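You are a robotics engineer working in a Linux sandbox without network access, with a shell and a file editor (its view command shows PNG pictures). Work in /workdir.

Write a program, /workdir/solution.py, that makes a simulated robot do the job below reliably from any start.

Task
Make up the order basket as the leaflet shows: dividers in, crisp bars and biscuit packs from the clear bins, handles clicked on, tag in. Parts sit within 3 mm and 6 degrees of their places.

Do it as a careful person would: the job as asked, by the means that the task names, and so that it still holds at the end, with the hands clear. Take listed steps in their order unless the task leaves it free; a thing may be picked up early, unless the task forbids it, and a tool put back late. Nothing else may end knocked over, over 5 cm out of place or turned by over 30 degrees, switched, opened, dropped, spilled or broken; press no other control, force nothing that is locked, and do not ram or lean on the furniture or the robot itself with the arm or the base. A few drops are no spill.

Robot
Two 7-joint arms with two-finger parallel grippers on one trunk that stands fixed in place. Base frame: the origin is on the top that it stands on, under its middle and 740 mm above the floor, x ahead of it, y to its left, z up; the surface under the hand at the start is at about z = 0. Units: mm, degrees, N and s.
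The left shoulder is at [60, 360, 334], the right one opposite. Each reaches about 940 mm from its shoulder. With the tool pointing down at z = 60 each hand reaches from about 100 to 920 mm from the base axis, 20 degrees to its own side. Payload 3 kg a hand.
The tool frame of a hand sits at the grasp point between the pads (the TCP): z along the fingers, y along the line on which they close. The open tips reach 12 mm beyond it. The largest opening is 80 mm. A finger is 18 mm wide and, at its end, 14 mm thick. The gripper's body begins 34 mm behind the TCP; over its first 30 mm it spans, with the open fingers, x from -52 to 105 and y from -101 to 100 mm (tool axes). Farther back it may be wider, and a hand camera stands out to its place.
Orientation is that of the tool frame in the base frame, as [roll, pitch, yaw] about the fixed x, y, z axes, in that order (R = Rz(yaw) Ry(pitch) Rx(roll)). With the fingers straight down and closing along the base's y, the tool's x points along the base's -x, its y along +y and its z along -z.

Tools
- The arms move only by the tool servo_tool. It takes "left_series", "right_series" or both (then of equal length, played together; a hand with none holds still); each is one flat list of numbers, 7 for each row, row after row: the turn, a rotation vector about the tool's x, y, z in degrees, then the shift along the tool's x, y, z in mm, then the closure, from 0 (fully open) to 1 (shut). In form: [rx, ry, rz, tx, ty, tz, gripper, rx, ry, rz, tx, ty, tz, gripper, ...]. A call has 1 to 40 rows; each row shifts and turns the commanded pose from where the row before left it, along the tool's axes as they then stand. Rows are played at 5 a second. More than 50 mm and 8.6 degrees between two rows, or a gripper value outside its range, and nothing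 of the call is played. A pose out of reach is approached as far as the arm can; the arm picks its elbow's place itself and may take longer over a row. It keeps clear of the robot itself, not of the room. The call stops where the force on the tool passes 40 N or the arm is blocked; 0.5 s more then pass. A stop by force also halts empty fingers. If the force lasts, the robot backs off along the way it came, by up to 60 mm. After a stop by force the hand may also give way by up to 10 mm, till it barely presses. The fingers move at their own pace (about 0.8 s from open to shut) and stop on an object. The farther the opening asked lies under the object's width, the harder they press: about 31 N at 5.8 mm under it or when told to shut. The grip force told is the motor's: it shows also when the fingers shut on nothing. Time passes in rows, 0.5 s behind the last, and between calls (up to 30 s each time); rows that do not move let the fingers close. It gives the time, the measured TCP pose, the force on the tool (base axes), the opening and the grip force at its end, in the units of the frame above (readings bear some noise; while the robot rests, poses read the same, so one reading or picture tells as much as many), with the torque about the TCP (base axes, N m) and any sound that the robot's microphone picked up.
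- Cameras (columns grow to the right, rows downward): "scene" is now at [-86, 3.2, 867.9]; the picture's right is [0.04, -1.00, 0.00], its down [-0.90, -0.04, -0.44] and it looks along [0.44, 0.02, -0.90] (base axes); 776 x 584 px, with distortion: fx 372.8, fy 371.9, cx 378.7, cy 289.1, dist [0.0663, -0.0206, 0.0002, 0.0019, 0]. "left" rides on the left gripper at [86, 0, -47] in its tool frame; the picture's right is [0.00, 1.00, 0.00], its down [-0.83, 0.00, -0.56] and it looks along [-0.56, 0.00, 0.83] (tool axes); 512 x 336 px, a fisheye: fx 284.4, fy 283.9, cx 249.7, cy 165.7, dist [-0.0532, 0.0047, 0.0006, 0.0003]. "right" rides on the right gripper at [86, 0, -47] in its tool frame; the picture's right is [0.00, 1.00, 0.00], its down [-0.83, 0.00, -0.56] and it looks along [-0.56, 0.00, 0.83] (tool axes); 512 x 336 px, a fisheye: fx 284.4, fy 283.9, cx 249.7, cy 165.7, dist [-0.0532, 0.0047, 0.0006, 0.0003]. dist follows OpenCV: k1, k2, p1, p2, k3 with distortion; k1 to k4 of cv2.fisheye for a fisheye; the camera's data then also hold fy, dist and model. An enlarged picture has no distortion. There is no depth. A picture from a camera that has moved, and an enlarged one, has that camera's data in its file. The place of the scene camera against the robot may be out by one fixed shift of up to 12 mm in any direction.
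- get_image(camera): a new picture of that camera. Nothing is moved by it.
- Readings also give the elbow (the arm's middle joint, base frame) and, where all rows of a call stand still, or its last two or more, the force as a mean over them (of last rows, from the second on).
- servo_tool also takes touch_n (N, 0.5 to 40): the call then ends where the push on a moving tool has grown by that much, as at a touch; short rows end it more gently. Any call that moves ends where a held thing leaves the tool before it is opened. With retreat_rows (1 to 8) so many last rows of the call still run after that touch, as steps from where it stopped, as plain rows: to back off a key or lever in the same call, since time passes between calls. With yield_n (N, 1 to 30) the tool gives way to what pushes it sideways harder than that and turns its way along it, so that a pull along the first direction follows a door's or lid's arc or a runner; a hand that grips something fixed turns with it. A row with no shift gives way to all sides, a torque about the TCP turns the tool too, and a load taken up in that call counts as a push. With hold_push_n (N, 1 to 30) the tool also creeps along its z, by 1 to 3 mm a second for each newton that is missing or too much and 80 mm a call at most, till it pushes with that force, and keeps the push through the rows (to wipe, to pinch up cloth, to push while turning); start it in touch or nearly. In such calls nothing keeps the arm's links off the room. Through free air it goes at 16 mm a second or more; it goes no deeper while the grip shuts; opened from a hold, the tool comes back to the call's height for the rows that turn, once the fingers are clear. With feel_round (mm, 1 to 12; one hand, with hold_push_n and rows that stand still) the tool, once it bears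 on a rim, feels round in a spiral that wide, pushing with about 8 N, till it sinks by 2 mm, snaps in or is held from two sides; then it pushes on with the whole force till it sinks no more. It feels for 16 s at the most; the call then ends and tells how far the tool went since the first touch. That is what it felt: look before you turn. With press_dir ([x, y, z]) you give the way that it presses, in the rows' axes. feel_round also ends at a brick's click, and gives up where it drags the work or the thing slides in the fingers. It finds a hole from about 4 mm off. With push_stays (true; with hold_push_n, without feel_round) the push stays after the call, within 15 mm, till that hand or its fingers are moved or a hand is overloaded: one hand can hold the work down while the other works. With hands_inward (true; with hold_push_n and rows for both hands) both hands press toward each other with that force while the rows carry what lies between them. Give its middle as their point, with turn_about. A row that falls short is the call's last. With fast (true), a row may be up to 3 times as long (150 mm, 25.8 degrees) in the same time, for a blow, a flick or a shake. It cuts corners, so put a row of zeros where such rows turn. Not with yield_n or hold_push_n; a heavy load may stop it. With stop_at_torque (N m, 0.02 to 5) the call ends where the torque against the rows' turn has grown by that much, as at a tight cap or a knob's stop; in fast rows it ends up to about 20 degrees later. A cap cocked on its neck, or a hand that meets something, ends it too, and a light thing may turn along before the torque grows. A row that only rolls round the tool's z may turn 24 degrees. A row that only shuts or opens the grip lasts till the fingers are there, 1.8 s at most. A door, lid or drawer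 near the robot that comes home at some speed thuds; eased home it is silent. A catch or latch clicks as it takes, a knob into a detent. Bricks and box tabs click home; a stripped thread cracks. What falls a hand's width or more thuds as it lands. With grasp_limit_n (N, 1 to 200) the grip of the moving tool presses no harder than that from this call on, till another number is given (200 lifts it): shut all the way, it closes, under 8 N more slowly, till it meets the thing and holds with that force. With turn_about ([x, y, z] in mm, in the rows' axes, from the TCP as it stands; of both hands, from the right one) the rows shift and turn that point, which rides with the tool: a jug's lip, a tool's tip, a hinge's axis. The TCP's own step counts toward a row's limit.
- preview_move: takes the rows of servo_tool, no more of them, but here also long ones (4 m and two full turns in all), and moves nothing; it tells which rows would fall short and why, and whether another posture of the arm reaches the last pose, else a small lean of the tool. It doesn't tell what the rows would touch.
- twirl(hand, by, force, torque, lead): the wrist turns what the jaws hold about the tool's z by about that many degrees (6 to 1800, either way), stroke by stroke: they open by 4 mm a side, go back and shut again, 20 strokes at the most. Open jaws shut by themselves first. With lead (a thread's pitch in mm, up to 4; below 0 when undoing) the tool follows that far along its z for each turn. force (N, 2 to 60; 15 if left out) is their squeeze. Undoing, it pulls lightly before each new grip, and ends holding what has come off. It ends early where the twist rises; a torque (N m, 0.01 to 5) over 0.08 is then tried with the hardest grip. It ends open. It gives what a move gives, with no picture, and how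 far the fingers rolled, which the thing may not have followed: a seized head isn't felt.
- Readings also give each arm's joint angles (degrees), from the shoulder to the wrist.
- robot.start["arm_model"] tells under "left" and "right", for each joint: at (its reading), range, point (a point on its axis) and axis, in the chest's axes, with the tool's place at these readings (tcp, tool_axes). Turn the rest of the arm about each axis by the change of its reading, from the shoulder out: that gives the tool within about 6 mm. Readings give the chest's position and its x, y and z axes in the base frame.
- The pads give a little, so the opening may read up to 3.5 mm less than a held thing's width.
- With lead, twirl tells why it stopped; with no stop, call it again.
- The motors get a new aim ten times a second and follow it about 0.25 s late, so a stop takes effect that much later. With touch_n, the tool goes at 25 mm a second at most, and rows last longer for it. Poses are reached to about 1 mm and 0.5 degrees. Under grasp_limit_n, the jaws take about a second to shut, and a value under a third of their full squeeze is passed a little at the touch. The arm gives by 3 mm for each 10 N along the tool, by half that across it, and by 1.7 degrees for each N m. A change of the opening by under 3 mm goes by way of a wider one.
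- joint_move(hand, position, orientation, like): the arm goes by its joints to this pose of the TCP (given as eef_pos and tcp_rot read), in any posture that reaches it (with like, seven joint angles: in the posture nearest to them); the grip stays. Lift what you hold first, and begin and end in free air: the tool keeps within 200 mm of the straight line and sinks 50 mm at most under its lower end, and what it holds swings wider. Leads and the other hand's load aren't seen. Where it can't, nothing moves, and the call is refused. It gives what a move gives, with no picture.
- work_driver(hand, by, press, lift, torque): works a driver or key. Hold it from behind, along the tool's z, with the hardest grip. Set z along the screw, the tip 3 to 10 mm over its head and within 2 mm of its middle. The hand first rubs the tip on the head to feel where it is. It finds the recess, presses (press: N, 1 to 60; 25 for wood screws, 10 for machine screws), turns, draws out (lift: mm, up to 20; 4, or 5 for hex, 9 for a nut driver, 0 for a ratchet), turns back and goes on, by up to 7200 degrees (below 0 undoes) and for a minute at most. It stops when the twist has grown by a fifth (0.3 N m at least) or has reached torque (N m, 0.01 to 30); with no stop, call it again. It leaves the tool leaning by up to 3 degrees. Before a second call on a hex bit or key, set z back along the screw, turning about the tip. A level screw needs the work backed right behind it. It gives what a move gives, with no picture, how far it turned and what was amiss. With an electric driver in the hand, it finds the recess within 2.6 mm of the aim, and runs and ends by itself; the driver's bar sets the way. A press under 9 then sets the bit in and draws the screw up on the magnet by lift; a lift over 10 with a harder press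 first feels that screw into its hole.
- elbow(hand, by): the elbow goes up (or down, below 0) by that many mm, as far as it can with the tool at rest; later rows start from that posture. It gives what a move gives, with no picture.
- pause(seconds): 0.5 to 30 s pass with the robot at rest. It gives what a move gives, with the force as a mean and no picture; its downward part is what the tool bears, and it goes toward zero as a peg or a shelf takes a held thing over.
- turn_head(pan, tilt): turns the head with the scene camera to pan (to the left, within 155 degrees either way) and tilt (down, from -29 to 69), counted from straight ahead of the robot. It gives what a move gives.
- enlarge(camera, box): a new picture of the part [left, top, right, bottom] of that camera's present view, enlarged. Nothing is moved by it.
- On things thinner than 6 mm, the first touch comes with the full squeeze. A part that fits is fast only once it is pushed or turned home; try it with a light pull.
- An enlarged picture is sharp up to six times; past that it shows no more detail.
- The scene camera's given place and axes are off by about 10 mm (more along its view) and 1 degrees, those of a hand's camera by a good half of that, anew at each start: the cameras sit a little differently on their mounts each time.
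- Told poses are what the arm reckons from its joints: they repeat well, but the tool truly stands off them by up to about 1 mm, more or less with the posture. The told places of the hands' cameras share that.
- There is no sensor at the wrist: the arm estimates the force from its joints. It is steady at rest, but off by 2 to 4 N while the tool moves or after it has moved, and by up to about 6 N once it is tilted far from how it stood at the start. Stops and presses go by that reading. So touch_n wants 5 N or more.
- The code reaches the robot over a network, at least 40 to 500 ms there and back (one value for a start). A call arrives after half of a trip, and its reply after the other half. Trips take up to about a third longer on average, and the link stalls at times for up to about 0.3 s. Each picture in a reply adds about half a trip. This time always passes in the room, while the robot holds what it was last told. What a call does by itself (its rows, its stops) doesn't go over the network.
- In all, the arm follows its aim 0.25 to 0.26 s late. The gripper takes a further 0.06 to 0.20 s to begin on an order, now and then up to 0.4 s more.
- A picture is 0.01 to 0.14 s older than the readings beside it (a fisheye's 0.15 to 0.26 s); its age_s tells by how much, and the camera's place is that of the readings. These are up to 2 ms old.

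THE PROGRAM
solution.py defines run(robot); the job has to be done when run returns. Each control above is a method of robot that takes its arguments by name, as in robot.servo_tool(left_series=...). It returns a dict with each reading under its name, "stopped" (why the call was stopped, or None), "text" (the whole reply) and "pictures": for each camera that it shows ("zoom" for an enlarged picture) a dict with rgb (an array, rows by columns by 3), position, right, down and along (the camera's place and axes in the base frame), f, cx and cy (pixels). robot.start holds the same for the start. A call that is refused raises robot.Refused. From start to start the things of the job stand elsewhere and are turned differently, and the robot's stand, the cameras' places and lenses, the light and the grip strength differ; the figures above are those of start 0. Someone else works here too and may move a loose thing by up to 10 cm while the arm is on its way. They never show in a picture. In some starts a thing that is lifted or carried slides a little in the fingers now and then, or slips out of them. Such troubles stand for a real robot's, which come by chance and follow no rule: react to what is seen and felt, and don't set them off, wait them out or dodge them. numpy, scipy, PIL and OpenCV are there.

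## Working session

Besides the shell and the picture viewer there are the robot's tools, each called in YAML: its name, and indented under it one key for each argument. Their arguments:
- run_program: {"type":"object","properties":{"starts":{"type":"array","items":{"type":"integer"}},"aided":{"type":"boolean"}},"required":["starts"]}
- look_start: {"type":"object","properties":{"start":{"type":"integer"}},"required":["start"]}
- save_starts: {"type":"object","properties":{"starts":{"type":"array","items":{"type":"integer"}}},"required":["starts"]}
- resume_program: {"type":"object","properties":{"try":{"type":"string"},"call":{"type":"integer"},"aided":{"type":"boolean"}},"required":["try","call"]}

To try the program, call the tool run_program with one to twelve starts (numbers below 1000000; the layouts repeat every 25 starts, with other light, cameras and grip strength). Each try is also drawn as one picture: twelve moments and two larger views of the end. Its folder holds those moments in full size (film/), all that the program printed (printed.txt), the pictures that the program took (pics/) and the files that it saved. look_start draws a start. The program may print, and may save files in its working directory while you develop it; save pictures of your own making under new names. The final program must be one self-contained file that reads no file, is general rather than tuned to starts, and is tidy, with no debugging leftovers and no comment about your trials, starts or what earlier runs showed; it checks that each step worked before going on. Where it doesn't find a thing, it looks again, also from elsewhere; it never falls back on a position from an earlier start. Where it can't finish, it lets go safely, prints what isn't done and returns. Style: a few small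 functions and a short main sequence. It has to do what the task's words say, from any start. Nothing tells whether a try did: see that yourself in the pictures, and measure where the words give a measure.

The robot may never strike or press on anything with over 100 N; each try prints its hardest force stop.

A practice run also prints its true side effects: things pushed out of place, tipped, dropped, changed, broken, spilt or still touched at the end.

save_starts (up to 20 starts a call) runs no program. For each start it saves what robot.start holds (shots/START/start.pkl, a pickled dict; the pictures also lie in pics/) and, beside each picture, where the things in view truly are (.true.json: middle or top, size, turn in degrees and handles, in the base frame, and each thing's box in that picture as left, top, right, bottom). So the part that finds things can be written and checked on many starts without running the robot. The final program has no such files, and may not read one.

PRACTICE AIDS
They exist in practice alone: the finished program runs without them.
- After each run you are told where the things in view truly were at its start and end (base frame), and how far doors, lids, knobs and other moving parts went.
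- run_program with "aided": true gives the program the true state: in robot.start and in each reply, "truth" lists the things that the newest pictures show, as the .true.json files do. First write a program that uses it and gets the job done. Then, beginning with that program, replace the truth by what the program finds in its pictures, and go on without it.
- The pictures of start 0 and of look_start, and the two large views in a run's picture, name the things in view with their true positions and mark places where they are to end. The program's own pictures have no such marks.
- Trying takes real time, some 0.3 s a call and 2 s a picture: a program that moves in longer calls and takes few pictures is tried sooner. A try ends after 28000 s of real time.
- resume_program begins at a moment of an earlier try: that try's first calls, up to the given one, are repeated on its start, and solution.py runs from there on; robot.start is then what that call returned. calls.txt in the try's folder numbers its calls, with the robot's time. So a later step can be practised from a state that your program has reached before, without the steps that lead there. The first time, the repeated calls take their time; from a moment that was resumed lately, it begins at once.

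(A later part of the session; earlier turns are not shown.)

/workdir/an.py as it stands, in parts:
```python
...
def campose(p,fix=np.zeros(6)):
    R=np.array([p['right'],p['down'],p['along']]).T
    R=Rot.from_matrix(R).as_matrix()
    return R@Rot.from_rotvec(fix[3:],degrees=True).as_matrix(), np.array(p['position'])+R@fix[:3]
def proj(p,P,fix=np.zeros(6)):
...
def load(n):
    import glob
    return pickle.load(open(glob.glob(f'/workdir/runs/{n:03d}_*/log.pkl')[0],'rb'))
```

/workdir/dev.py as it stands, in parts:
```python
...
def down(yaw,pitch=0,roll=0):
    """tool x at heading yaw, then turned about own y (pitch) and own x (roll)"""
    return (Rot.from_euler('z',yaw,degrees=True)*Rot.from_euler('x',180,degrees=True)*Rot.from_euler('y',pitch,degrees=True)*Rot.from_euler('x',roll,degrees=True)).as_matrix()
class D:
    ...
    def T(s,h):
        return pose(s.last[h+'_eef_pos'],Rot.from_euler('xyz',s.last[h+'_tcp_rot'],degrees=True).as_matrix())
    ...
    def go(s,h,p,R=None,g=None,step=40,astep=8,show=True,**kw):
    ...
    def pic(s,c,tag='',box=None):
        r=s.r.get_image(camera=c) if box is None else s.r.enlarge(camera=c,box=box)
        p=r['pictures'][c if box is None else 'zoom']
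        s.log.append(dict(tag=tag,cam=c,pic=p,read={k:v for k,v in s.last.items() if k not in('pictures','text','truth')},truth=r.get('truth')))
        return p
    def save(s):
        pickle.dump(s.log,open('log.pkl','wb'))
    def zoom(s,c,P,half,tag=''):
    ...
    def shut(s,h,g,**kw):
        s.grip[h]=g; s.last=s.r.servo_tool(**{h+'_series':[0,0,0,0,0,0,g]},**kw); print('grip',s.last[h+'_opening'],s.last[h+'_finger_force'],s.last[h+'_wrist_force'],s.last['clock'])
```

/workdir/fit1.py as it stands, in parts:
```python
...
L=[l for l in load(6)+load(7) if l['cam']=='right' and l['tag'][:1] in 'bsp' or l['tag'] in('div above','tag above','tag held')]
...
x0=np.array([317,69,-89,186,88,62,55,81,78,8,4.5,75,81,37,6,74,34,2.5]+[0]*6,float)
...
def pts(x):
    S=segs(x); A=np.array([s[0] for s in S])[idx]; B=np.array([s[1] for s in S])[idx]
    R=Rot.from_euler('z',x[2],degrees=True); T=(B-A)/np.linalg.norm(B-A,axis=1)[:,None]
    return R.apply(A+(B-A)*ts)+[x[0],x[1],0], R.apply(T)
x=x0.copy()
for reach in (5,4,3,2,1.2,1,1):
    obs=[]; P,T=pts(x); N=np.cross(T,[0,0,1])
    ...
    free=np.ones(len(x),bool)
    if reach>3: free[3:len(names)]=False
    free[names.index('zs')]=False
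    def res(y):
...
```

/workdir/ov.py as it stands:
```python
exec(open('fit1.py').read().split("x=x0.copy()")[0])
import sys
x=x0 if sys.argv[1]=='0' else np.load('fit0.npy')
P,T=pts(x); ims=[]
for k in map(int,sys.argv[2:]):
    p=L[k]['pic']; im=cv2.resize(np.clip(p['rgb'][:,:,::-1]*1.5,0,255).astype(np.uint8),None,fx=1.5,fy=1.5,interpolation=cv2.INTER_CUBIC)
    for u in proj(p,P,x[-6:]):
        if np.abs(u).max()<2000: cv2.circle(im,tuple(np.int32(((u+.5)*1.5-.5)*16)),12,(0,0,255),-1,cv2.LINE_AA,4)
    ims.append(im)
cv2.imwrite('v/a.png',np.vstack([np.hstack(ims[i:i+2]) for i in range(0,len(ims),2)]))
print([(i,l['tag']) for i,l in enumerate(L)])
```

View /workdir/v/a.png

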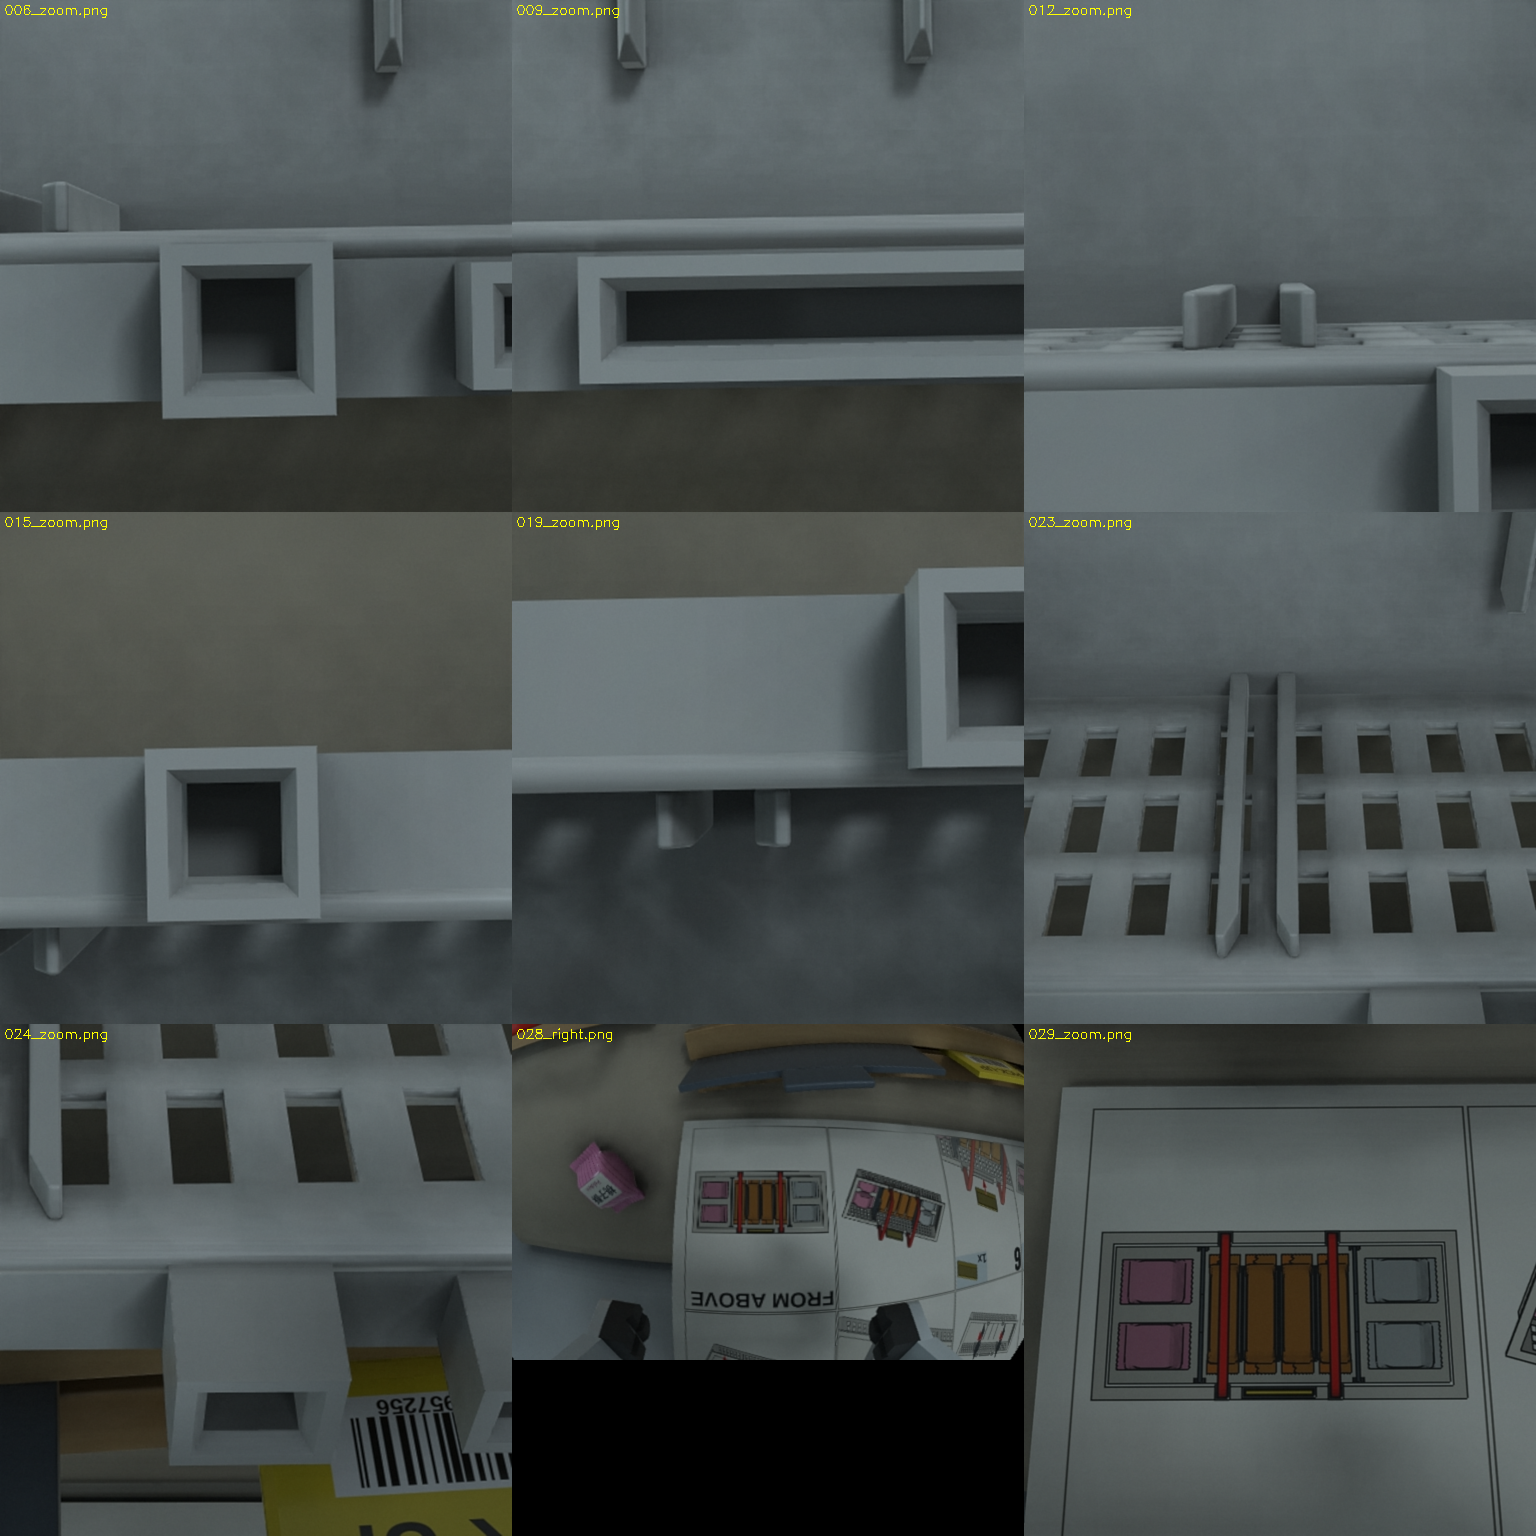

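```bash
cd /workdir; rm v/a.png; python3 ov.py 0 2 3 6 7 && echo ok
```

```text
[(0, 'b0'), (1, 'b1'), (2, 'b2'), (3, 'b3'), (4, 'b4'), (5, 'b5'), (6, 'b6'), (7, 'sockfar'), (8, 'sockfar'), (9, 'pocket'), (10, 'pocket'), (11, 'slotfar'), (12, 'slotfar'), (13, 'socknear'), (14, 'socknear'), (15, 'slotnear'), (16, 'slotnear'), (17, 'slotface'), (18, 'slotface'), (19, 'sockface'), (20, 'div above'), (21, 'tag above'), (22, 'tag held')]
ok
```

View /workdir/v/a.png

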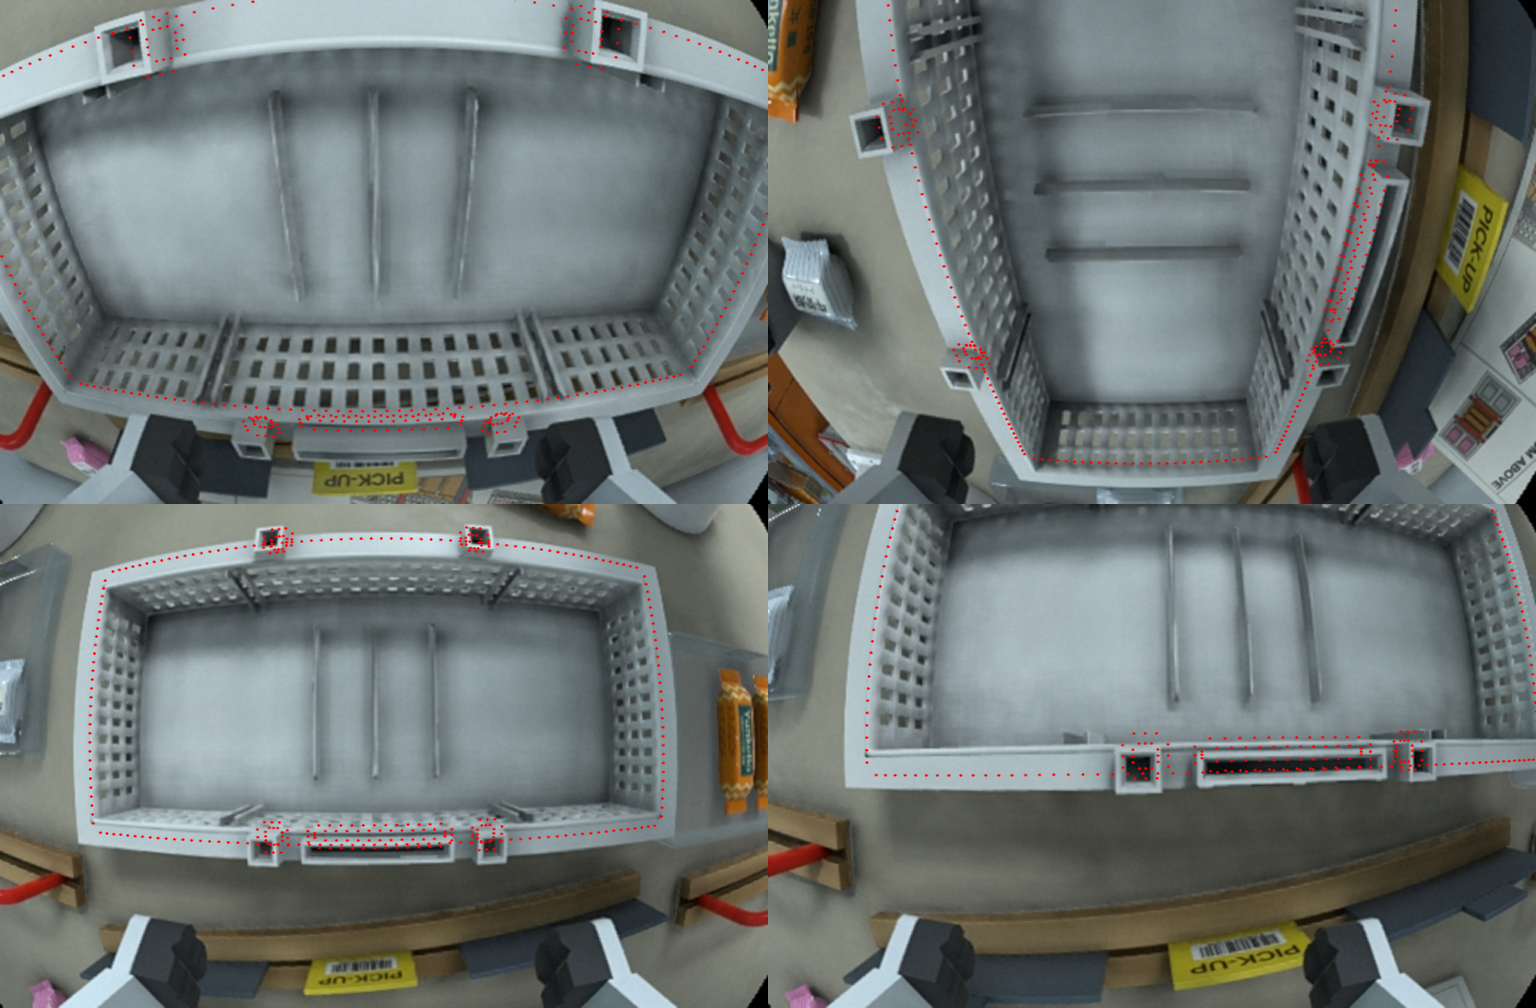

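```bash
cd /workdir; cat > t1.py <<'E'
exec(open('fit1.py').read().split("x=x0.copy()")[0])
obs={'nR':{2:(122,47),3:(192,378),6:(270,34)},'nL':{2:(620,33),3:(104,134),6:(479,32)},'fR':{2:(254,449),3:(562,376),6:(263,348),7:(370,265)},'fL':{2:(510,444),3:(642,119),6:(491,347),7:(655,259)},
'cfR':{2:(58,402),3:(512,478),6:(78,339),7:(77,283)},'cnR':{3:(259,479),6:(92,69)}}
obs['nR'][3],obs['nL'][3]=(192,378),(104,134)
for k,o in obs.items():
    r=least_squares(lambda P:np.concatenate([proj(L[i]['pic'],P)[0]-(np.array(u)+.5)/1.5+.5 for i,u in o.items()]),[317,69,70])
    print(k,r.x.round(1),Rot.from_euler('z',89,degrees=True).apply(r.x-[317,69,0]).round(1),r.fun.round(1))
E
python3 t1.py
```

```text
nR [235.1   8.4  87.5] [ 59.1 -82.9  87.5] [ 1.3  0.3  3.  -0.6 -2.  -5.2]
nL [232.6 123.9  88.6] [-56.4 -83.5  88.6] [-1.5  1.3  1.1 -1.3  1.  -6.1]
fR [402.7  12.6  88.7] [57.9 84.7 88.7] [-0.2  0.2  4.3 -1.4 -0.7 -2.4 -0.9 -1.3]
fL [401.8 127.7  85.6] [-57.2  85.8  85.6] [-3.2 -1.7  3.6 -0.3  2.3 -3.3 -0.8 -0.6]
cfR [ 412.8 -120.7   76.6] [191.4  92.5  76.6] [ 3.2  0.4  0.6 -2.1 -1.2 -1.1 -2.3 -0.9]
cnR [ 237.1 -119.    79. ] [186.6 -83.2  79. ] [ 1.4 -0.5 -0.2 -1.4]
```

```bash
cd /workdir; sed -i "s/^x0=.*/x0=np.array([317,69,-89,187,89,75,57,83,88,8,4.5,85,83,37,6,86,34,2.5]+[0]*6,float)/; s/^    free\[names.index('zs')\]=False//; s/if reach>3: free/if reach>4: free/; s/C\[2\]-78/C[2]-88/" fit1.py; sed -i "s/for reach in (5,4,3,2,1.2,1,1)/for reach in (5,5,4,4,3,3,2,2,1.5,1.2,1,1)/" fit1.py; python3 fit1.py; rm v/a.png; python3 ov.py 1 2 3 6 7 >/dev/null
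```

```text
5 1777 1.135
5 2022 1.06
4 2014 0.406
4 2151 0.392
3 2119 0.382
3 2119 0.335
2 2058 0.351
2 2060 0.336
1.5 1984 0.297
1.2 1881 0.261
1 1770 0.236
1 1765 0.236
{'x': 315.85, 'y': 68.72, 'yaw': -88.59, 'L': 185.65, 'W': 87.57, 'zr': 67.81, 'su': 56.03, 'sv': 80.37, 'zs': 79.83, 'so': 7.58, 'sh': 4.1, 'zh': 77.6, 'pv': 81.26, 'pl': 36.89, 'pw': 5.41, 'zp': 79.3, 'phl': 35.04, 'phw': 2.14} [ 1.15 -5.41 11.76  0.22 -0.06 -0.38]
```

View /workdir/v/a.png

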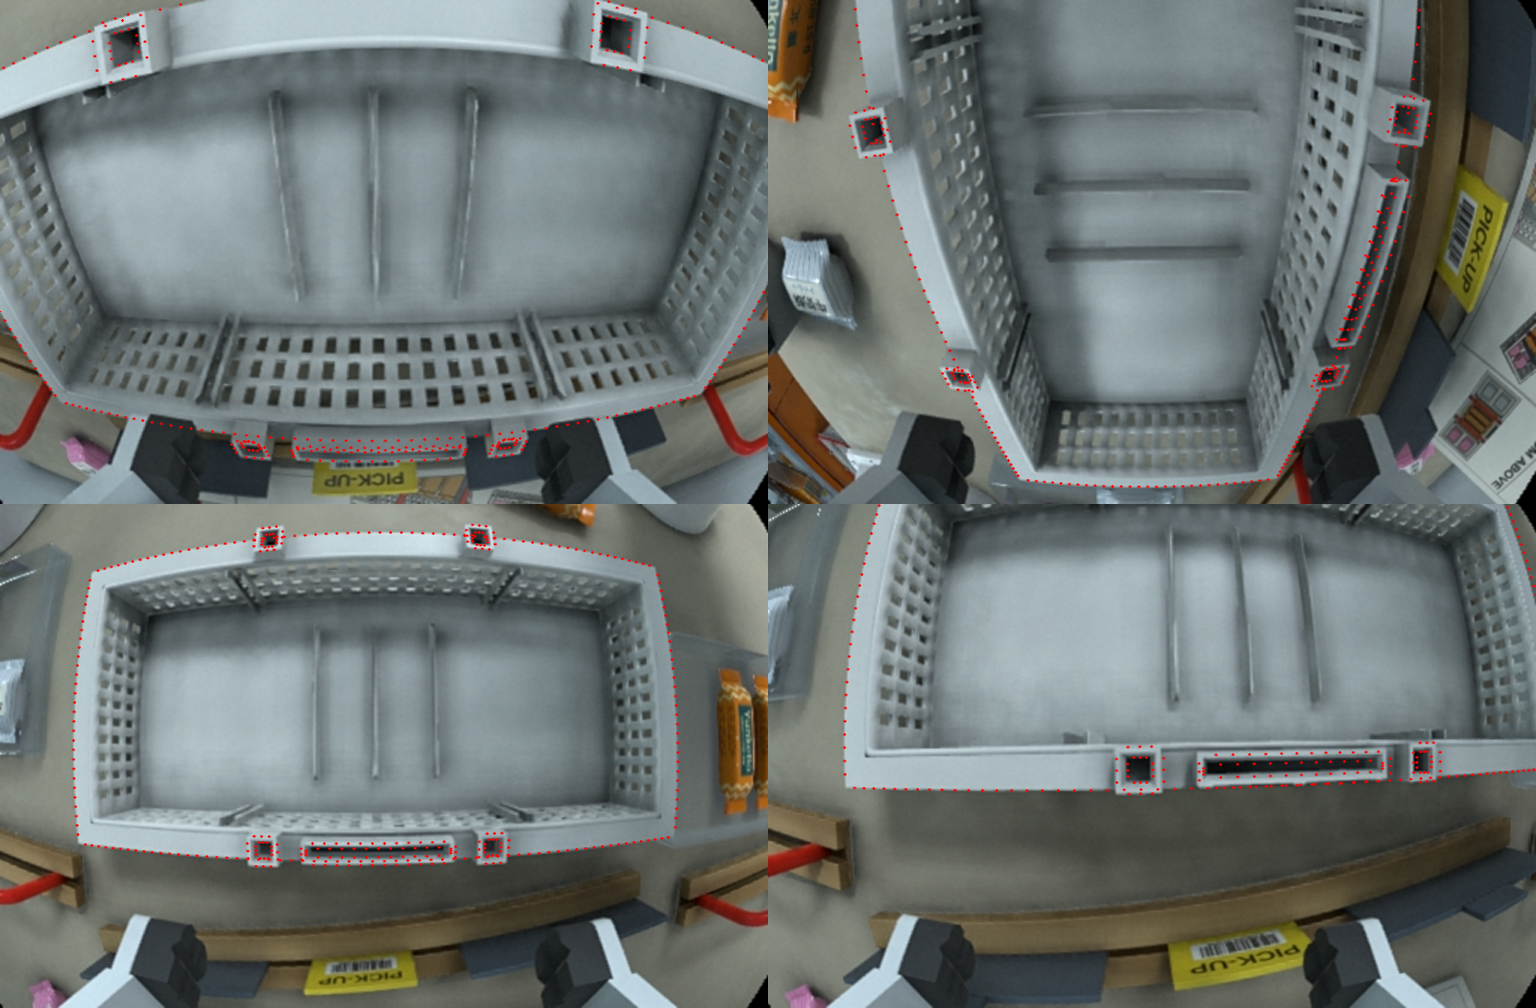

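```bash
cd /workdir; cat > fit2.py <<'E'
exec(open('fit1.py').read().split("x=x0.copy()")[0])
x=np.load('fit0.npy'); 
grp={};G_=[]
for l in L:
    k=tuple(l['read']['right_eef_pos']); G_.append(grp.setdefault(k,len(grp)))
ng=len(grp); x[[5,8,11,15]]-=1.8; x[3]=186; x[8]=78; x0=x.copy()
pv=np.zeros((ng,6)); intr=np.zeros(4)
def P2(l,intr):
    p=dict(l['pic'])
    s=p['f']/284.4; p['f']=p['f']*(1+intr[0]/100); p['fy']=p.get('fy',l['pic']['f'])*(1+intr[0]/100); p['cx']+=intr[1]*s; p['cy']+=intr[2]*s
    if 'dist' in p: p['dist']=p['dist']+[intr[3]/100,0,0,0]
    return p
for reach,fi in ((3,0),(2,0),(1.5,0),(1,0),(1,0),(0.8,0),(0.8,1),(0.8,1)):
    obs=[]; P,T=pts(x); N=np.cross(T,[0,0,1])
    for l,gi in zip(L,G_):
        p=P2(l,intr); g=cv2.GaussianBlur(p['rgb'].astype(np.float32).mean(2),(0,0),0.6); fx=x[-6:]+pv[gi]; H=g.shape[0]
        u=proj(p,P,fx); t=proj(p,P+T*.1,fx)-u; t/=np.linalg.norm(t,axis=1)[:,None]; n=np.stack([-t[:,1],t[:,0]],1)
        dn=((proj(p,P+N*.1,fx)-u)*n).sum(1)*10; n*=np.sign(dn)[:,None]
        C=campose(p,fx)[1]; sc=p['f']/np.linalg.norm(P-C,axis=1)
        ok=(u[:,0]>8)&(u[:,0]<504)&(u[:,1]>8)&(u[:,1]<(270 if 'model' in p else H-8))&((P-C)@p['along']>30)
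        ok&=(pol>0)|(((C-P)*N).sum(1)<0)
        ok&=(pol<0)|(np.abs(((C-P)*N).sum(1))<0.4*(C[2]-78))
        s=np.linspace(-reach,reach,41)
        Q=u[:,None]+n[:,None]*(s[None,:]*sc[:,None])[...,None]
        f=lambda Q:map_coordinates(g,[Q[...,1],Q[...,0]],order=3,mode='nearest')
        G=(f(Q+n[:,None]*.5)-f(Q-n[:,None]*.5))*pol[:,None]
        k=G.argmax(1); ok&=(k>0)&(k<40)&(G.max(1)>3)
        obs.append((l,gi,np.where(ok)[0],Q[np.arange(len(k)),k][ok],n[ok],sc[ok]))
    free=np.ones(len(x),bool); free[[3,8]]=False; nf=free.sum()
    def res(y):
        z=x.copy(); z[free]=y[:nf]; P,_=pts(z); v=y[nf+4:].reshape(-1,6); it=y[nf:nf+4]
        return np.concatenate([((proj(P2(l,it),P[i],z[-6:]+v[gi])-q)*n).sum(1)/sc for l,gi,i,q,n,sc in obs]+[(z-x0)*0.01,(v*[1,1,1,6,6,6]).ravel()*.1,it*(0.01 if fi else 100)])
    r=least_squares(res,np.r_[x[free],intr,pv.ravel()],loss='cauchy',f_scale=reach/5,max_nfev=12); x[free]=r.x[:nf]; intr=r.x[nf:nf+4]; pv=r.x[nf+4:].reshape(-1,6)
    print(reach,len(r.fun),np.median(abs(r.fun)).round(3),intr.round(2))
    if reach==0.8: print({k:round(v,2) for k,v in zip(names,x.tolist())},x[-6:].round(2))
print(pv.round(2)); pickle.dump((x,pv,G_),open('fit2.pkl','wb'))
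E
time python3 fit2.py
```

```text
3 2043 0.143 [-0.16 -0.    0.    0.28]
2 2014 0.108 [-0.01  0.    0.    0.01]
1.5 1925 0.087 [-0.  0.  0. -0.]
1 1897 0.086 [-0.  0.  0. -0.]
1 1893 0.095 [-0.  0.  0. -0.]
0.8 1865 0.08 [-0.  0.  0. -0.]
{'x': 316.2, 'y': 68.81, 'yaw': -88.63, 'L': 186.0, 'W': 88.02, 'zr': 65.83, 'su': 55.88, 'sv': 80.83, 'zs': 78.0, 'so': 7.6, 'sh': 4.29, 'zh': 75.39, 'pv': 80.86, 'pl': 36.61, 'pw': 5.65, 'zp': 77.92, 'phl': 35.19, 'phw': 2.34} [ 1.31 -5.09 13.04  0.51 -0.03 -0.35]
0.8 1851 0.08 [ 0.08  0.27  0.15 -0.06]
{'x': 316.2, 'y': 68.84, 'yaw': -88.65, 'L': 186.0, 'W': 88.02, 'zr': 65.81, 'su': 55.89, 'sv': 80.83, 'zs': 78.0, 'so': 7.59, 'sh': 4.28, 'zh': 75.32, 'pv': 80.86, 'pl': 36.62, 'pw': 5.65, 'zp': 77.9, 'phl': 35.15, 'phw': 2.31} [ 1.3  -5.14 12.95  0.46  0.03 -0.34]
0.8 1854 0.08 [ 0.14  0.22  0.13 -0.09]
{'x': 316.19, 'y': 68.83, 'yaw': -88.63, 'L': 186.0, 'W': 88.02, 'zr': 65.81, 'su': 55.89, 'sv': 80.83, 'zs': 78.0, 'so': 7.59, 'sh': 4.29, 'zh': 75.35, 'pv': 80.86, 'pl': 36.62, 'pw': 5.65, 'zp': 77.91, 'phl': 35.18, 'phw': 2.31} [ 1.31 -5.16 12.86  0.46  0.03 -0.35]
[[ 0.02 -0.57  0.15 -0.15 -0.08 -0.04]
 [-0.43  0.36 -0.12  0.19 -0.   -0.  ]
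 [-0.53 -0.98 -0.24 -0.1  -0.03  0.09]
 [ 0.08 -0.16 -0.74  0.07  0.03  0.16]
 [-0.83 -0.38  0.04  0.05  0.07 -0.19]
 [ 0.67 -0.4  -0.57  0.01 -0.09  0.17]
 [ 0.28  1.11 -0.09 -0.08 -0.04 -0.05]
 [-1.68  0.78 -0.21 -0.23  0.45  0.08]
 [-0.04  0.16  0.86 -0.02 -0.11 -0.04]
 [-0.21  0.03  0.31 -0.02 -0.   -0.01]
 [-0.3   0.24 -0.11  0.06  0.02  0.06]
 [ 0.63  0.32  0.2   0.03 -0.05 -0.02]
 [ 0.4  -0.08 -0.48  0.08 -0.15  0.  ]
 [ 0.16 -1.01  0.23 -0.14  0.05 -0.12]
 [ 0.57  1.18  0.17  0.31  0.15 -0.06]
 [ 0.35 -0.31  0.67  0.03  0.1  -0.01]]
real	0m34.398s
user	0m42.739s
sys	0m0.112s
```

```bash
cd /workdir; cat > t2.py <<'E'
exec(open('fit1.py').read().split("x=x0.copy()")[0])
x,pv,G_=pickle.load(open('fit2.pkl','rb'))
R=Rot.from_euler('z',x[2],degrees=True); O=np.array([x[0],x[1],0])
def back(k,uv,axis,val):
    p=L[k]['pic']; Rc,t=campose(p,x[-6:]+pv[G_[k]]); d=Rc@[(uv[0]-p['cx'])/p['f'],(uv[1]-p['cy'])/p['f'],1]
    d=R.inv().apply(d); t=R.inv().apply(t-O); return (t+d*(val-t[axis])/d[axis]).round(2)
print('far slot top view z=60',[back(12,u,2,60) for u in((160,347),(160,291),(291,346),(291,288),(180,340),(275,340))])
print(' z=4',[back(12,u,2,4) for u in((212,286),(257,286))])
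print('far rim inner',back(8,(250,228),2,64),back(8,(100,232),2,64),back(8,(100,263),2,66),back(12,(256,352),2,63))
print('near rim inner',back(16,(256,278),2,64),back(14,(400,406),2,64))
for v in (66,67,68): print('face v',v,[back(18,u,1,v) for u in((198,444),(269,444),(210,398),(254,398),(224,165),(254,165),(207,165),(271,165),(192,420),(275,420))])
print('floor/wall',back(18,(100,186),1,72),back(18,(100,186),1,73), 'holes',[back(18,u,1,72.5) for u in((102,422),(141,422),(108,368),(147,368),(345,420),(388,420),(345,366),(343,340),(341,288),(339,262),(338,218))])
print('ribs',[back(10,u,2,3) for u in((106,68),(133,68),(393,62),(419,62))],back(10,(118,30),2,11))
print('pocket',[back(10,u,2,z) for u,z in(((66,300),78),((88,300),78),((114,310),75.5),((300,252),78),((300,273),78),((300,287),75.5),((300,340),75.5),((300,358),78),((300,380),78))])
print('sock',[back(8,u,2,z) for u,z in(((162,330),78),((183,330),78),((201,330),75.5),((296,330),75.5),((314,330),78),((334,330),78))])
lf=[l['pic'] for l in load(7) if l['tag']=='leaf']
im=lf[1]['rgb'][:,:,::-1]
src=np.float32([[78.3,208.7],[432,206.5],[444,374],[67.5,375.7]])
S=4; dst=np.float32([[186,-88],[-186,-88],[-186,88],[186,88]])
W=lambda d:np.float32([[ (a+195)*S,(95-b)*S] for a,b in d])
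H=cv2.getPerspectiveTransform(src,W(dst)); o=cv2.warpPerspective(im,H,(390*S,190*S),flags=cv2.INTER_CUBIC)
o=np.clip(o*2.0,0,255).astype(np.uint8)
for u in range(-180,181,20): cv2.line(o,((u+195)*S,0),((u+195)*S,12),(0,0,255)); cv2.putText(o,str(u),((u+195)*S+2,22),0,.4,(0,0,255))
for v in range(-80,81,20): cv2.line(o,(0,(95-v)*S),(12,(95-v)*S),(0,0,255)); cv2.putText(o,str(v),(12,(95-v)*S),0,.4,(0,0,255))
cv2.imwrite('v/a.png',o)
E
rm v/a.png; python3 t2.py
```

```text
far slot top view z=60 [array([84.24, 71.69, 60.  ]), array([84.15, 66.86, 60.  ]), array([72.92, 71.81, 60.  ]), array([72.83, 66.8 , 60.  ]), array([82.5 , 71.12, 60.  ]), array([74.3 , 71.27, 60.  ])]
 z=4 [array([81.13, 67.12,  4.  ]), array([75.67, 67.22,  4.  ])]
far rim inner [55.32 73.92 64.  ] [69.68 74.03 64.  ] [69.56 76.99 66.  ] [75.96 72.12 63.  ]
near rim inner [ 74.06 -71.69  64.  ] [ 39.92 -71.67  64.  ]
face v 66 [array([82.92, 66.  , 66.15]), array([73.49, 66.  , 66.26]), array([81.6 , 66.  , 58.43]), array([75.5, 66. , 58.5]), array([80.97, 66.  ,  6.54]), array([75.69, 66.  ,  6.66]), array([83.96, 66.  ,  6.48]), array([72.7 , 66.  ,  6.73]), array([83.91, 66.  , 62.18]), array([72.64, 66.  , 62.32])]
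face v 67 [array([83.01, 67.  , 65.42]), array([73.49, 67.  , 65.53]), array([81.68, 67.  , 57.63]), array([75.53, 67.  , 57.71]), array([81.04, 67.  ,  5.27]), array([75.71, 67.  ,  5.39]), array([84.06, 67.  ,  5.21]), array([72.7 , 67.  ,  5.46]), array([84.01, 67.  , 61.42]), array([72.64, 67.  , 61.55])]
face v 68 [array([83.1, 68. , 64.7]), array([73.49, 68.  , 64.81]), array([81.76, 68.  , 56.83]), array([75.55, 68.  , 56.91]), array([81.11, 68.  ,  4.  ]), array([75.74, 68.  ,  4.12]), array([84.16, 68.  ,  3.94]), array([72.7 , 68.  ,  4.19]), array([84.11, 68.  , 60.65]), array([72.64, 68.  , 60.79])]
floor/wall [103.82  72.     4.57] [104.09  73.     3.35] holes [array([97.52, 72.5 , 57.42]), array([91.89, 72.5 , 57.49]), array([97.76, 72.5 , 47.3 ]), array([91.84, 72.5 , 47.38]), array([62.6 , 72.5 , 57.49]), array([56.45, 72.5 , 57.56]), array([61.97, 72.5 , 47.4 ]), array([61.95, 72.5 , 42.17]), array([61.59, 72.5 , 30.88]), array([61.57, 72.5 , 24.77]), array([61.1 , 72.5 , 13.65])]
ribs [array([39.38, 50.17,  3.  ]), array([35.77, 50.24,  3.  ]), array([ 1.04, 50.04,  3.  ]), array([-2.43, 50.11,  3.  ])] [37.01 46.3  11.  ]
pocket [array([36.2 , 79.42, 78.  ]), array([34.3 , 79.45, 78.  ]), array([32.29, 80.42, 75.5 ]), array([15.91, 75.62, 78.  ]), array([15.94, 77.43, 78.  ]), array([15.9 , 78.68, 75.5 ]), array([15.98, 83.34, 75.5 ]), array([16.07, 84.77, 78.  ]), array([16.1 , 86.67, 78.  ])]
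sock [array([63.21, 82.9 , 78.  ]), array([61.39, 82.93, 78.  ]), array([59.89, 83.08, 75.5 ]), array([51.48, 83.24, 75.5 ]), array([50.  , 83.15, 78.  ]), array([48.26, 83.19, 78.  ])]
```

View /workdir/v/a.png

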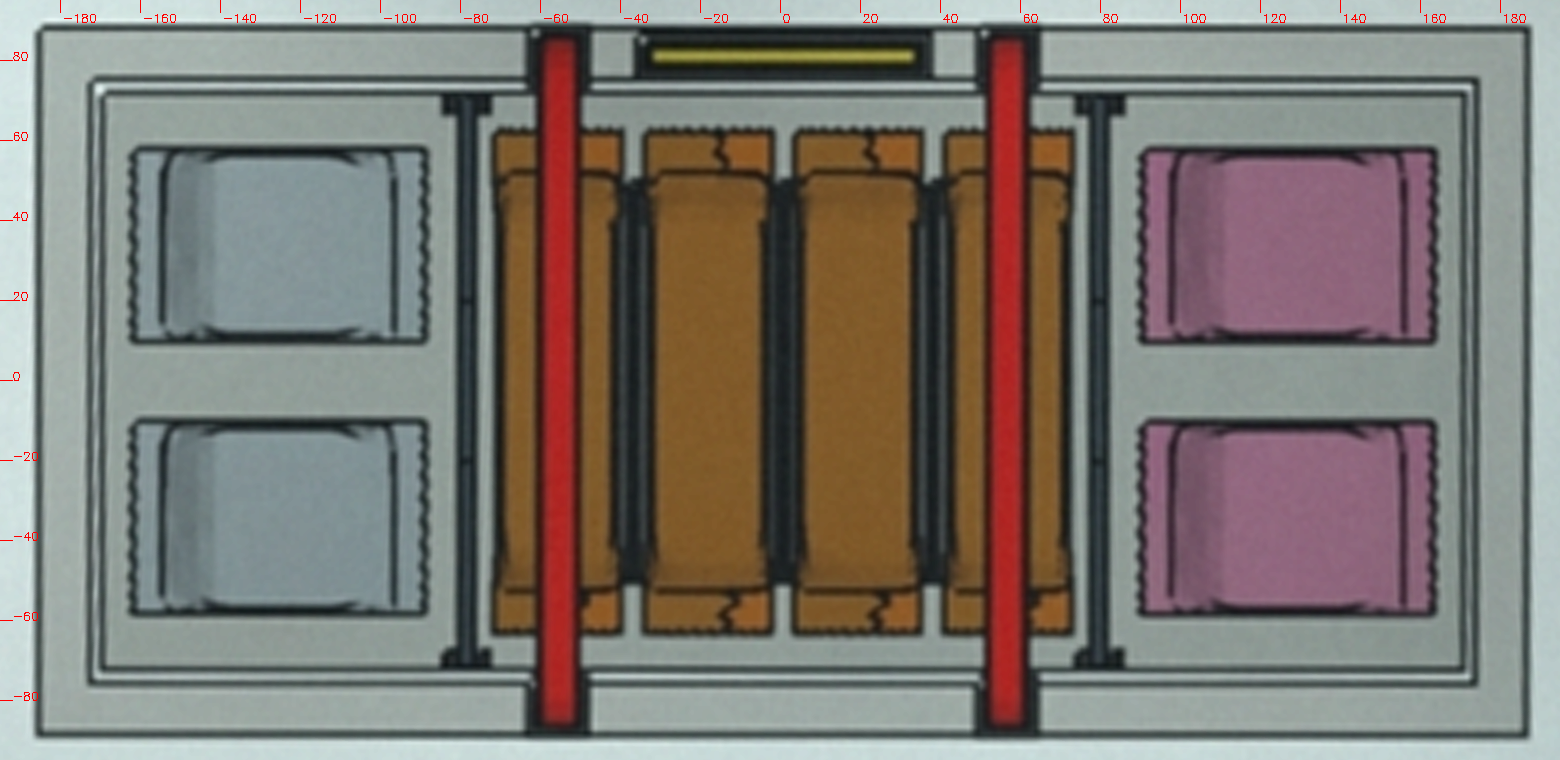

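```bash
cd /workdir; cat > e3.py <<'E'
def show(d,names):
    r=d.r.get_image(camera='scene')
    for t in r['truth']['things'] if isinstance(r['truth'],dict) else r['truth']:
        if any(n in t['name'] for n in names):
            c=Rot.from_euler('z',88.63,degrees=True).apply(np.array(t['centre'])-[316.6,68.9,0])
            if abs(c[0])<190 and abs(c[1])<95: print('   TRUE',t['name'],c.round(1),t['yaw'],t['tilt'])
def extra(r):
    return [l for l in r['text'].split('\n') if not l.startswith(('left_','right_','chest','head','clock')) and 'joints allow' not in l]
def run(robot):
    d=D(robot); Y=-88.63
    B=lambda u,v,z:np.array([316.4,68.8,0])+Rot.from_euler('z',Y,degrees=True).apply([u,v,z])
    d.go('left',[381,500,330],down(180),show=False)
    d.go('right',[450,0,310],down(180),show=False)
    def pick(h,P,hd,g,name,lim=200):
        P=np.array(P,float)
        d.go(h,[P[0],P[1],210],down(hd),g=g,show=False); d.go(h,P+[0,0,70],show=False); d.pic(h,name+' above')
        d.go(h,P,step=20); d.shut(h,1,grasp_limit_n=lim); d.go(h,[P[0],P[1],210],step=25,show=False)
    def insert(h,P,hd,name,push=0):
        d.go(h,[P[0],P[1],210],down(hd),show=False); d.go(h,P+[0,0,70 if name=='div' else 22],step=20); d.pic(h,name+' hover')
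        r=d.go(h,P+[0,0,-3],step=4,touch_n=8); print(extra(r))
        if push:
            for f in (15,30):
                d.last=r=robot.servo_tool(**{h+'_series':[0,0,0,0,0,0,1]*5},hold_push_n=f); print('push',f,r[h+'_eef_pos'],r[h+'_wrist_force'],extra(r))
            d.cmd[h]=d.T(h)
            r=d.go(h,d.T(h)[:3,3]+[0,0,4],step=1,touch_n=6); print('pull',extra(r))
        d.shut(h,0.7); d.go(h,[P[0],P[1],210],show=False)
    def drop(h,P,hd,g,name):
        d.go(h,[P[0],P[1],210],down(hd),show=False); d.go(h,P+[0,0,30],show=False);r=d.go(h,P,step=8,touch_n=6); d.pic(h,name+' hover')
        d.shut(h,g); print(extra(d.last)); d.pic(h,name+' dropped'); d.go(h,[P[0],P[1],210],show=False)
    park=lambda h:d.go(h,[350,600,300] if h=='left' else [350,-450,300],down(180),show=False)
    pick('right',[505,-71,68],278,.6,'div'); insert('right',B(79,0,64),Y+270,'div')
    pick('right',[468,196,68],278,.6,'div'); insert('right',B(-79,0,64),Y+270,'div'); park('right'); show(d,['divider','basket'])
    pick('left',[336,382,30],182,.42,'bar'); drop('left',B(56.25,0,94),Y+270,.52,'bar')
    pick('left',[335-32,439,30],180,.42,'bar'); drop('left',B(-56.25,-32,74),Y+270,.52,'bar')
    pick('left',[334,496,30],183,.42,'bar',5); drop('left',B(18.75,0,48),Y+270,.52,'bar')
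    park('left'); show(d,['bar'])
    pick('right',[309,-261,31],178,.15,'milk'); drop('right',B(-126,34,80),Y+360,.3,'milk')
    pick('right',[619,-248,27],210,.15,'peach',5); drop('right',B(126,34,80),Y+360,.3,'peach')
    park('right'); show(d,['pack'])
    pick('right',[450,-267,93],266,.6,'handle'); insert('right',B(56,0,151),Y+270,'handle',1)
    pick('right',[487,63,52],278,.6,'tag'); insert('right',B(0,81,110),Y+360,'tag',1)
    park('right'); show(d,[''])
    d.zoom('scene',B(0,0,50),95,'end')
    d.go('left',[330,280,200],down(250,-30),show=False); d.pic('left','mast')
    d.go('left',[300,200,250],down(30+180-180+0+180+60,-30),show=False); d.pic('left','mast')
    d.save()
E
cat dev.py e3.py > solution.py
```

```text
(no output)
```

run_program:
  starts: [0]
  aided: true

```text
start 0: the program ran to its end; ended at 204 s after 135 calls; force stops 0; side effects: none; picture: runs/008_start0/film.png
truly, at the start (base frame, mm): small order basket middle [317.0, 69.0, 39.0], turned -89.0 degrees; basket divider middle [468.0, 196.0, 46.0], turned -82.0 degrees; basket divider middle [505.0, -71.0, 46.0], turned -82.0 degrees; pick-up tag middle [487.0, 63.0, 34.0], turned -82.0 degrees; crisp bar middle [334.0, 496.0, 18.0], turned -87.0 degrees; crisp bar middle [335.0, 439.0, 18.0], turned -90.0 degrees; crisp bar middle [336.0, 382.0, 18.0], turned -88.0 degrees; crisp bar middle [132.0, 185.0, 14.0], turned 161.0 degrees; milk biscuit pack middle [93.0, 8.0, 15.0], turned 176.0 degrees; milk biscuit pack middle [309.0, -261.0, 19.0], turned -92.0 degrees; peach biscuit pack middle [218.0, -345.0, 19.0], turned -92.0 degrees; peach biscuit pack middle [619.0, -248.0, 15.0], turned -60.0 degrees; clip-on handle middle [465.0, 430.0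, 53.0], turned 4.0 degrees; clip-on handle middle [450.0, -267.0, 53.0], turned -4.0 degrees; low crisp bar bin middle [335.0, 410.0, 18.0], turned -89.0 degrees; leaflet middle [660.0, 51.0, 133.0], turned -89.0 degrees
truly, at the end (base frame, mm): small order basket middle [320.0, 70.0, 39.0], turned -89.0 degrees; basket divider middle [318.0, 148.0, 42.0], turned -179.0 degrees; basket divider middle [321.0, -10.0, 42.0], turned -179.0 degrees; pick-up tag middle [403.0, 72.0, 92.0], turned -89.0 degrees; crisp bar middle [334.0, 496.0, 18.0], turned -87.0 degrees; crisp bar middle [335.0, 439.0, 18.0], turned -90.0 degrees; crisp bar middle [336.0, 382.0, 18.0], turned -88.0 degrees; crisp bar middle [132.0, 185.0, 14.0], turned 161.0 degrees; milk biscuit pack middle [93.0, 8.0, 15.0], turned 176.0 degrees; milk biscuit pack middle [309.0, -261.0, 19.0], turned -92.0 degrees; peach biscuit pack middle [218.0, -345.0, 19.0], turned -92.0 degrees; peach biscuit pack middle [619.0, -248.0, 15.0], turned -60.0 degrees; clip-on handle middle [465.0, 430.0, 53.0], turned 4.0 degrees; clip-on handle middle [450.0, -267.0, 53.0], turned -4.0 degrees; low biscuit pack bin middle [264.0, -303.0, 18.0], turned -90.0 degrees; right handle holder middle [450.0, -267.0, 10.0], turned -94.0 degrees
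 F [-0.5, 0.2, -1.7] op 0.0 None 146.5
grip 56.6 0.1 [-0.4, 0.7, -1.5] 148.1
[]
go right [ 450. -267.   93.] err [  0.5  -0.3 146.2] [0.1 0.2 0.3] q [66.6, -28.5, -54.5, 151.0, -29.9, 50.8, -50.5] F [0.5, -0.2, -2.2] op 32.4 None 159.3
grip 0.0 21.2 [0.6, -0.1, -2.8] 160.5
go right [317.7  12.8 173. ] err [ -0.7  -0.9 145.7] [ 0.1 -0.2  0.3] q [64.9, -15.8, -9.1, 137.8, -3.0, 57.7, 56.1] F [0.2, -0.7, -1.4] op 0.0 None 165.9
go right [317.7  12.8 148. ] err [ -0.2  -1.7 146.2] [ 0.1 -0.2  0.3] q [64.5, -14.1, -9.0, 140.0, -2.8, 53.7, 55.8] F [0.9, -1.2, -1.4] op 0.0 None 168.1
[]
push 15 [317.7, 11.2, 264.2] [1.8, 0.2, -0.8] []
push 30 [317.3, 11.4, 233.5] [1.3, -0.1, -0.7] []
go right [317.3  11.4 237.5] err [-0.1 -0.4  0.2] [0. 0. 0.] q [63.9, -8.8, -8.6, 143.9, -2.0, 44.6, 55.1] F [0.8, 0.0, -2.6] op 0.0 None 172.7
pull []
grip 24.2 0.1 [0.9, 0.0, -2.4] 173.9
go right [487.  63.  52.] err [-0.6 -0.6 -0.4] [-0.4  0.4 -0.1] q [51.4, 34.8, -6.5, 114.7, 7.1, 31.3, -57.9] F [0.8, 1.6, -2.2] op 32.0 None 180.9
grip 3.5 30.7 [0.8, 1.6, -2.2] 182.1
go right [397.4  70.7 132. ] err [-0.9 -0.4  0.6] [-0.   0.3 -0.1] q [58.4, 17.7, -6.3, 128.0, 3.8, 34.6, -42.1] F [0.5, -0.5, 0.2] op 3.5 None 186.7
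go right [397.4  70.7 107. ] err [-0.6 -0.   2.2] [-0.1  0.3 -0.1] q [57.9, 20.7, -5.7, 127.8, 4.2, 31.9, -42.3] F [0.9, -2.8, 0.4] op 3.5 stopped in row 7 (right hand): the force on the tool changed by as much as was asked; the commanded pose now lies on the row's line, as far along as the tool got 189.1
["stopped in row 7 (right hand): the force on the tool changed by as much as was asked; the commanded pose now lies on the row's line, as far along as the tool got"]
push 15 [397.3, 71.0, 109.0] [-1.3, -7.5, 15.2] []
push 30 [400.0, 71.1, 108.7] [-0.1, -10.1, 30.5] []
go right [400.   71.1 112.7] err [ 0.8  0.8 -3.9] [ 0.3 -0.2 -0.1] q [57.1, 20.9, -5.2, 127.9, 4.0, 30.6, -42.4] F [0.8, -1.8, 1.8] op 3.5 stopped in row 2 (right hand): the force on the tool changed by as much as was asked; the commanded pose now lies on the row's line, as far along as the tool got 193.4
pull ["stopped in row 2 (right hand): the force on the tool changed by as much as was asked; the commanded pose now lies on the row's line, as far along as the tool got"]
grip 23.8 0.0 [1.2, -1.4, -0.7] 194.4
   TRUE small order basket [-1.   3.4 39. ] -89.0 0
   TRUE basket divider [-79.    3.3  42. ] -179.0 0
   TRUE basket divider [79.   2.5 42. ] -179.0 0
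   TRUE pick-up tag [-1.  86.4 92. ] -89.0 6
```

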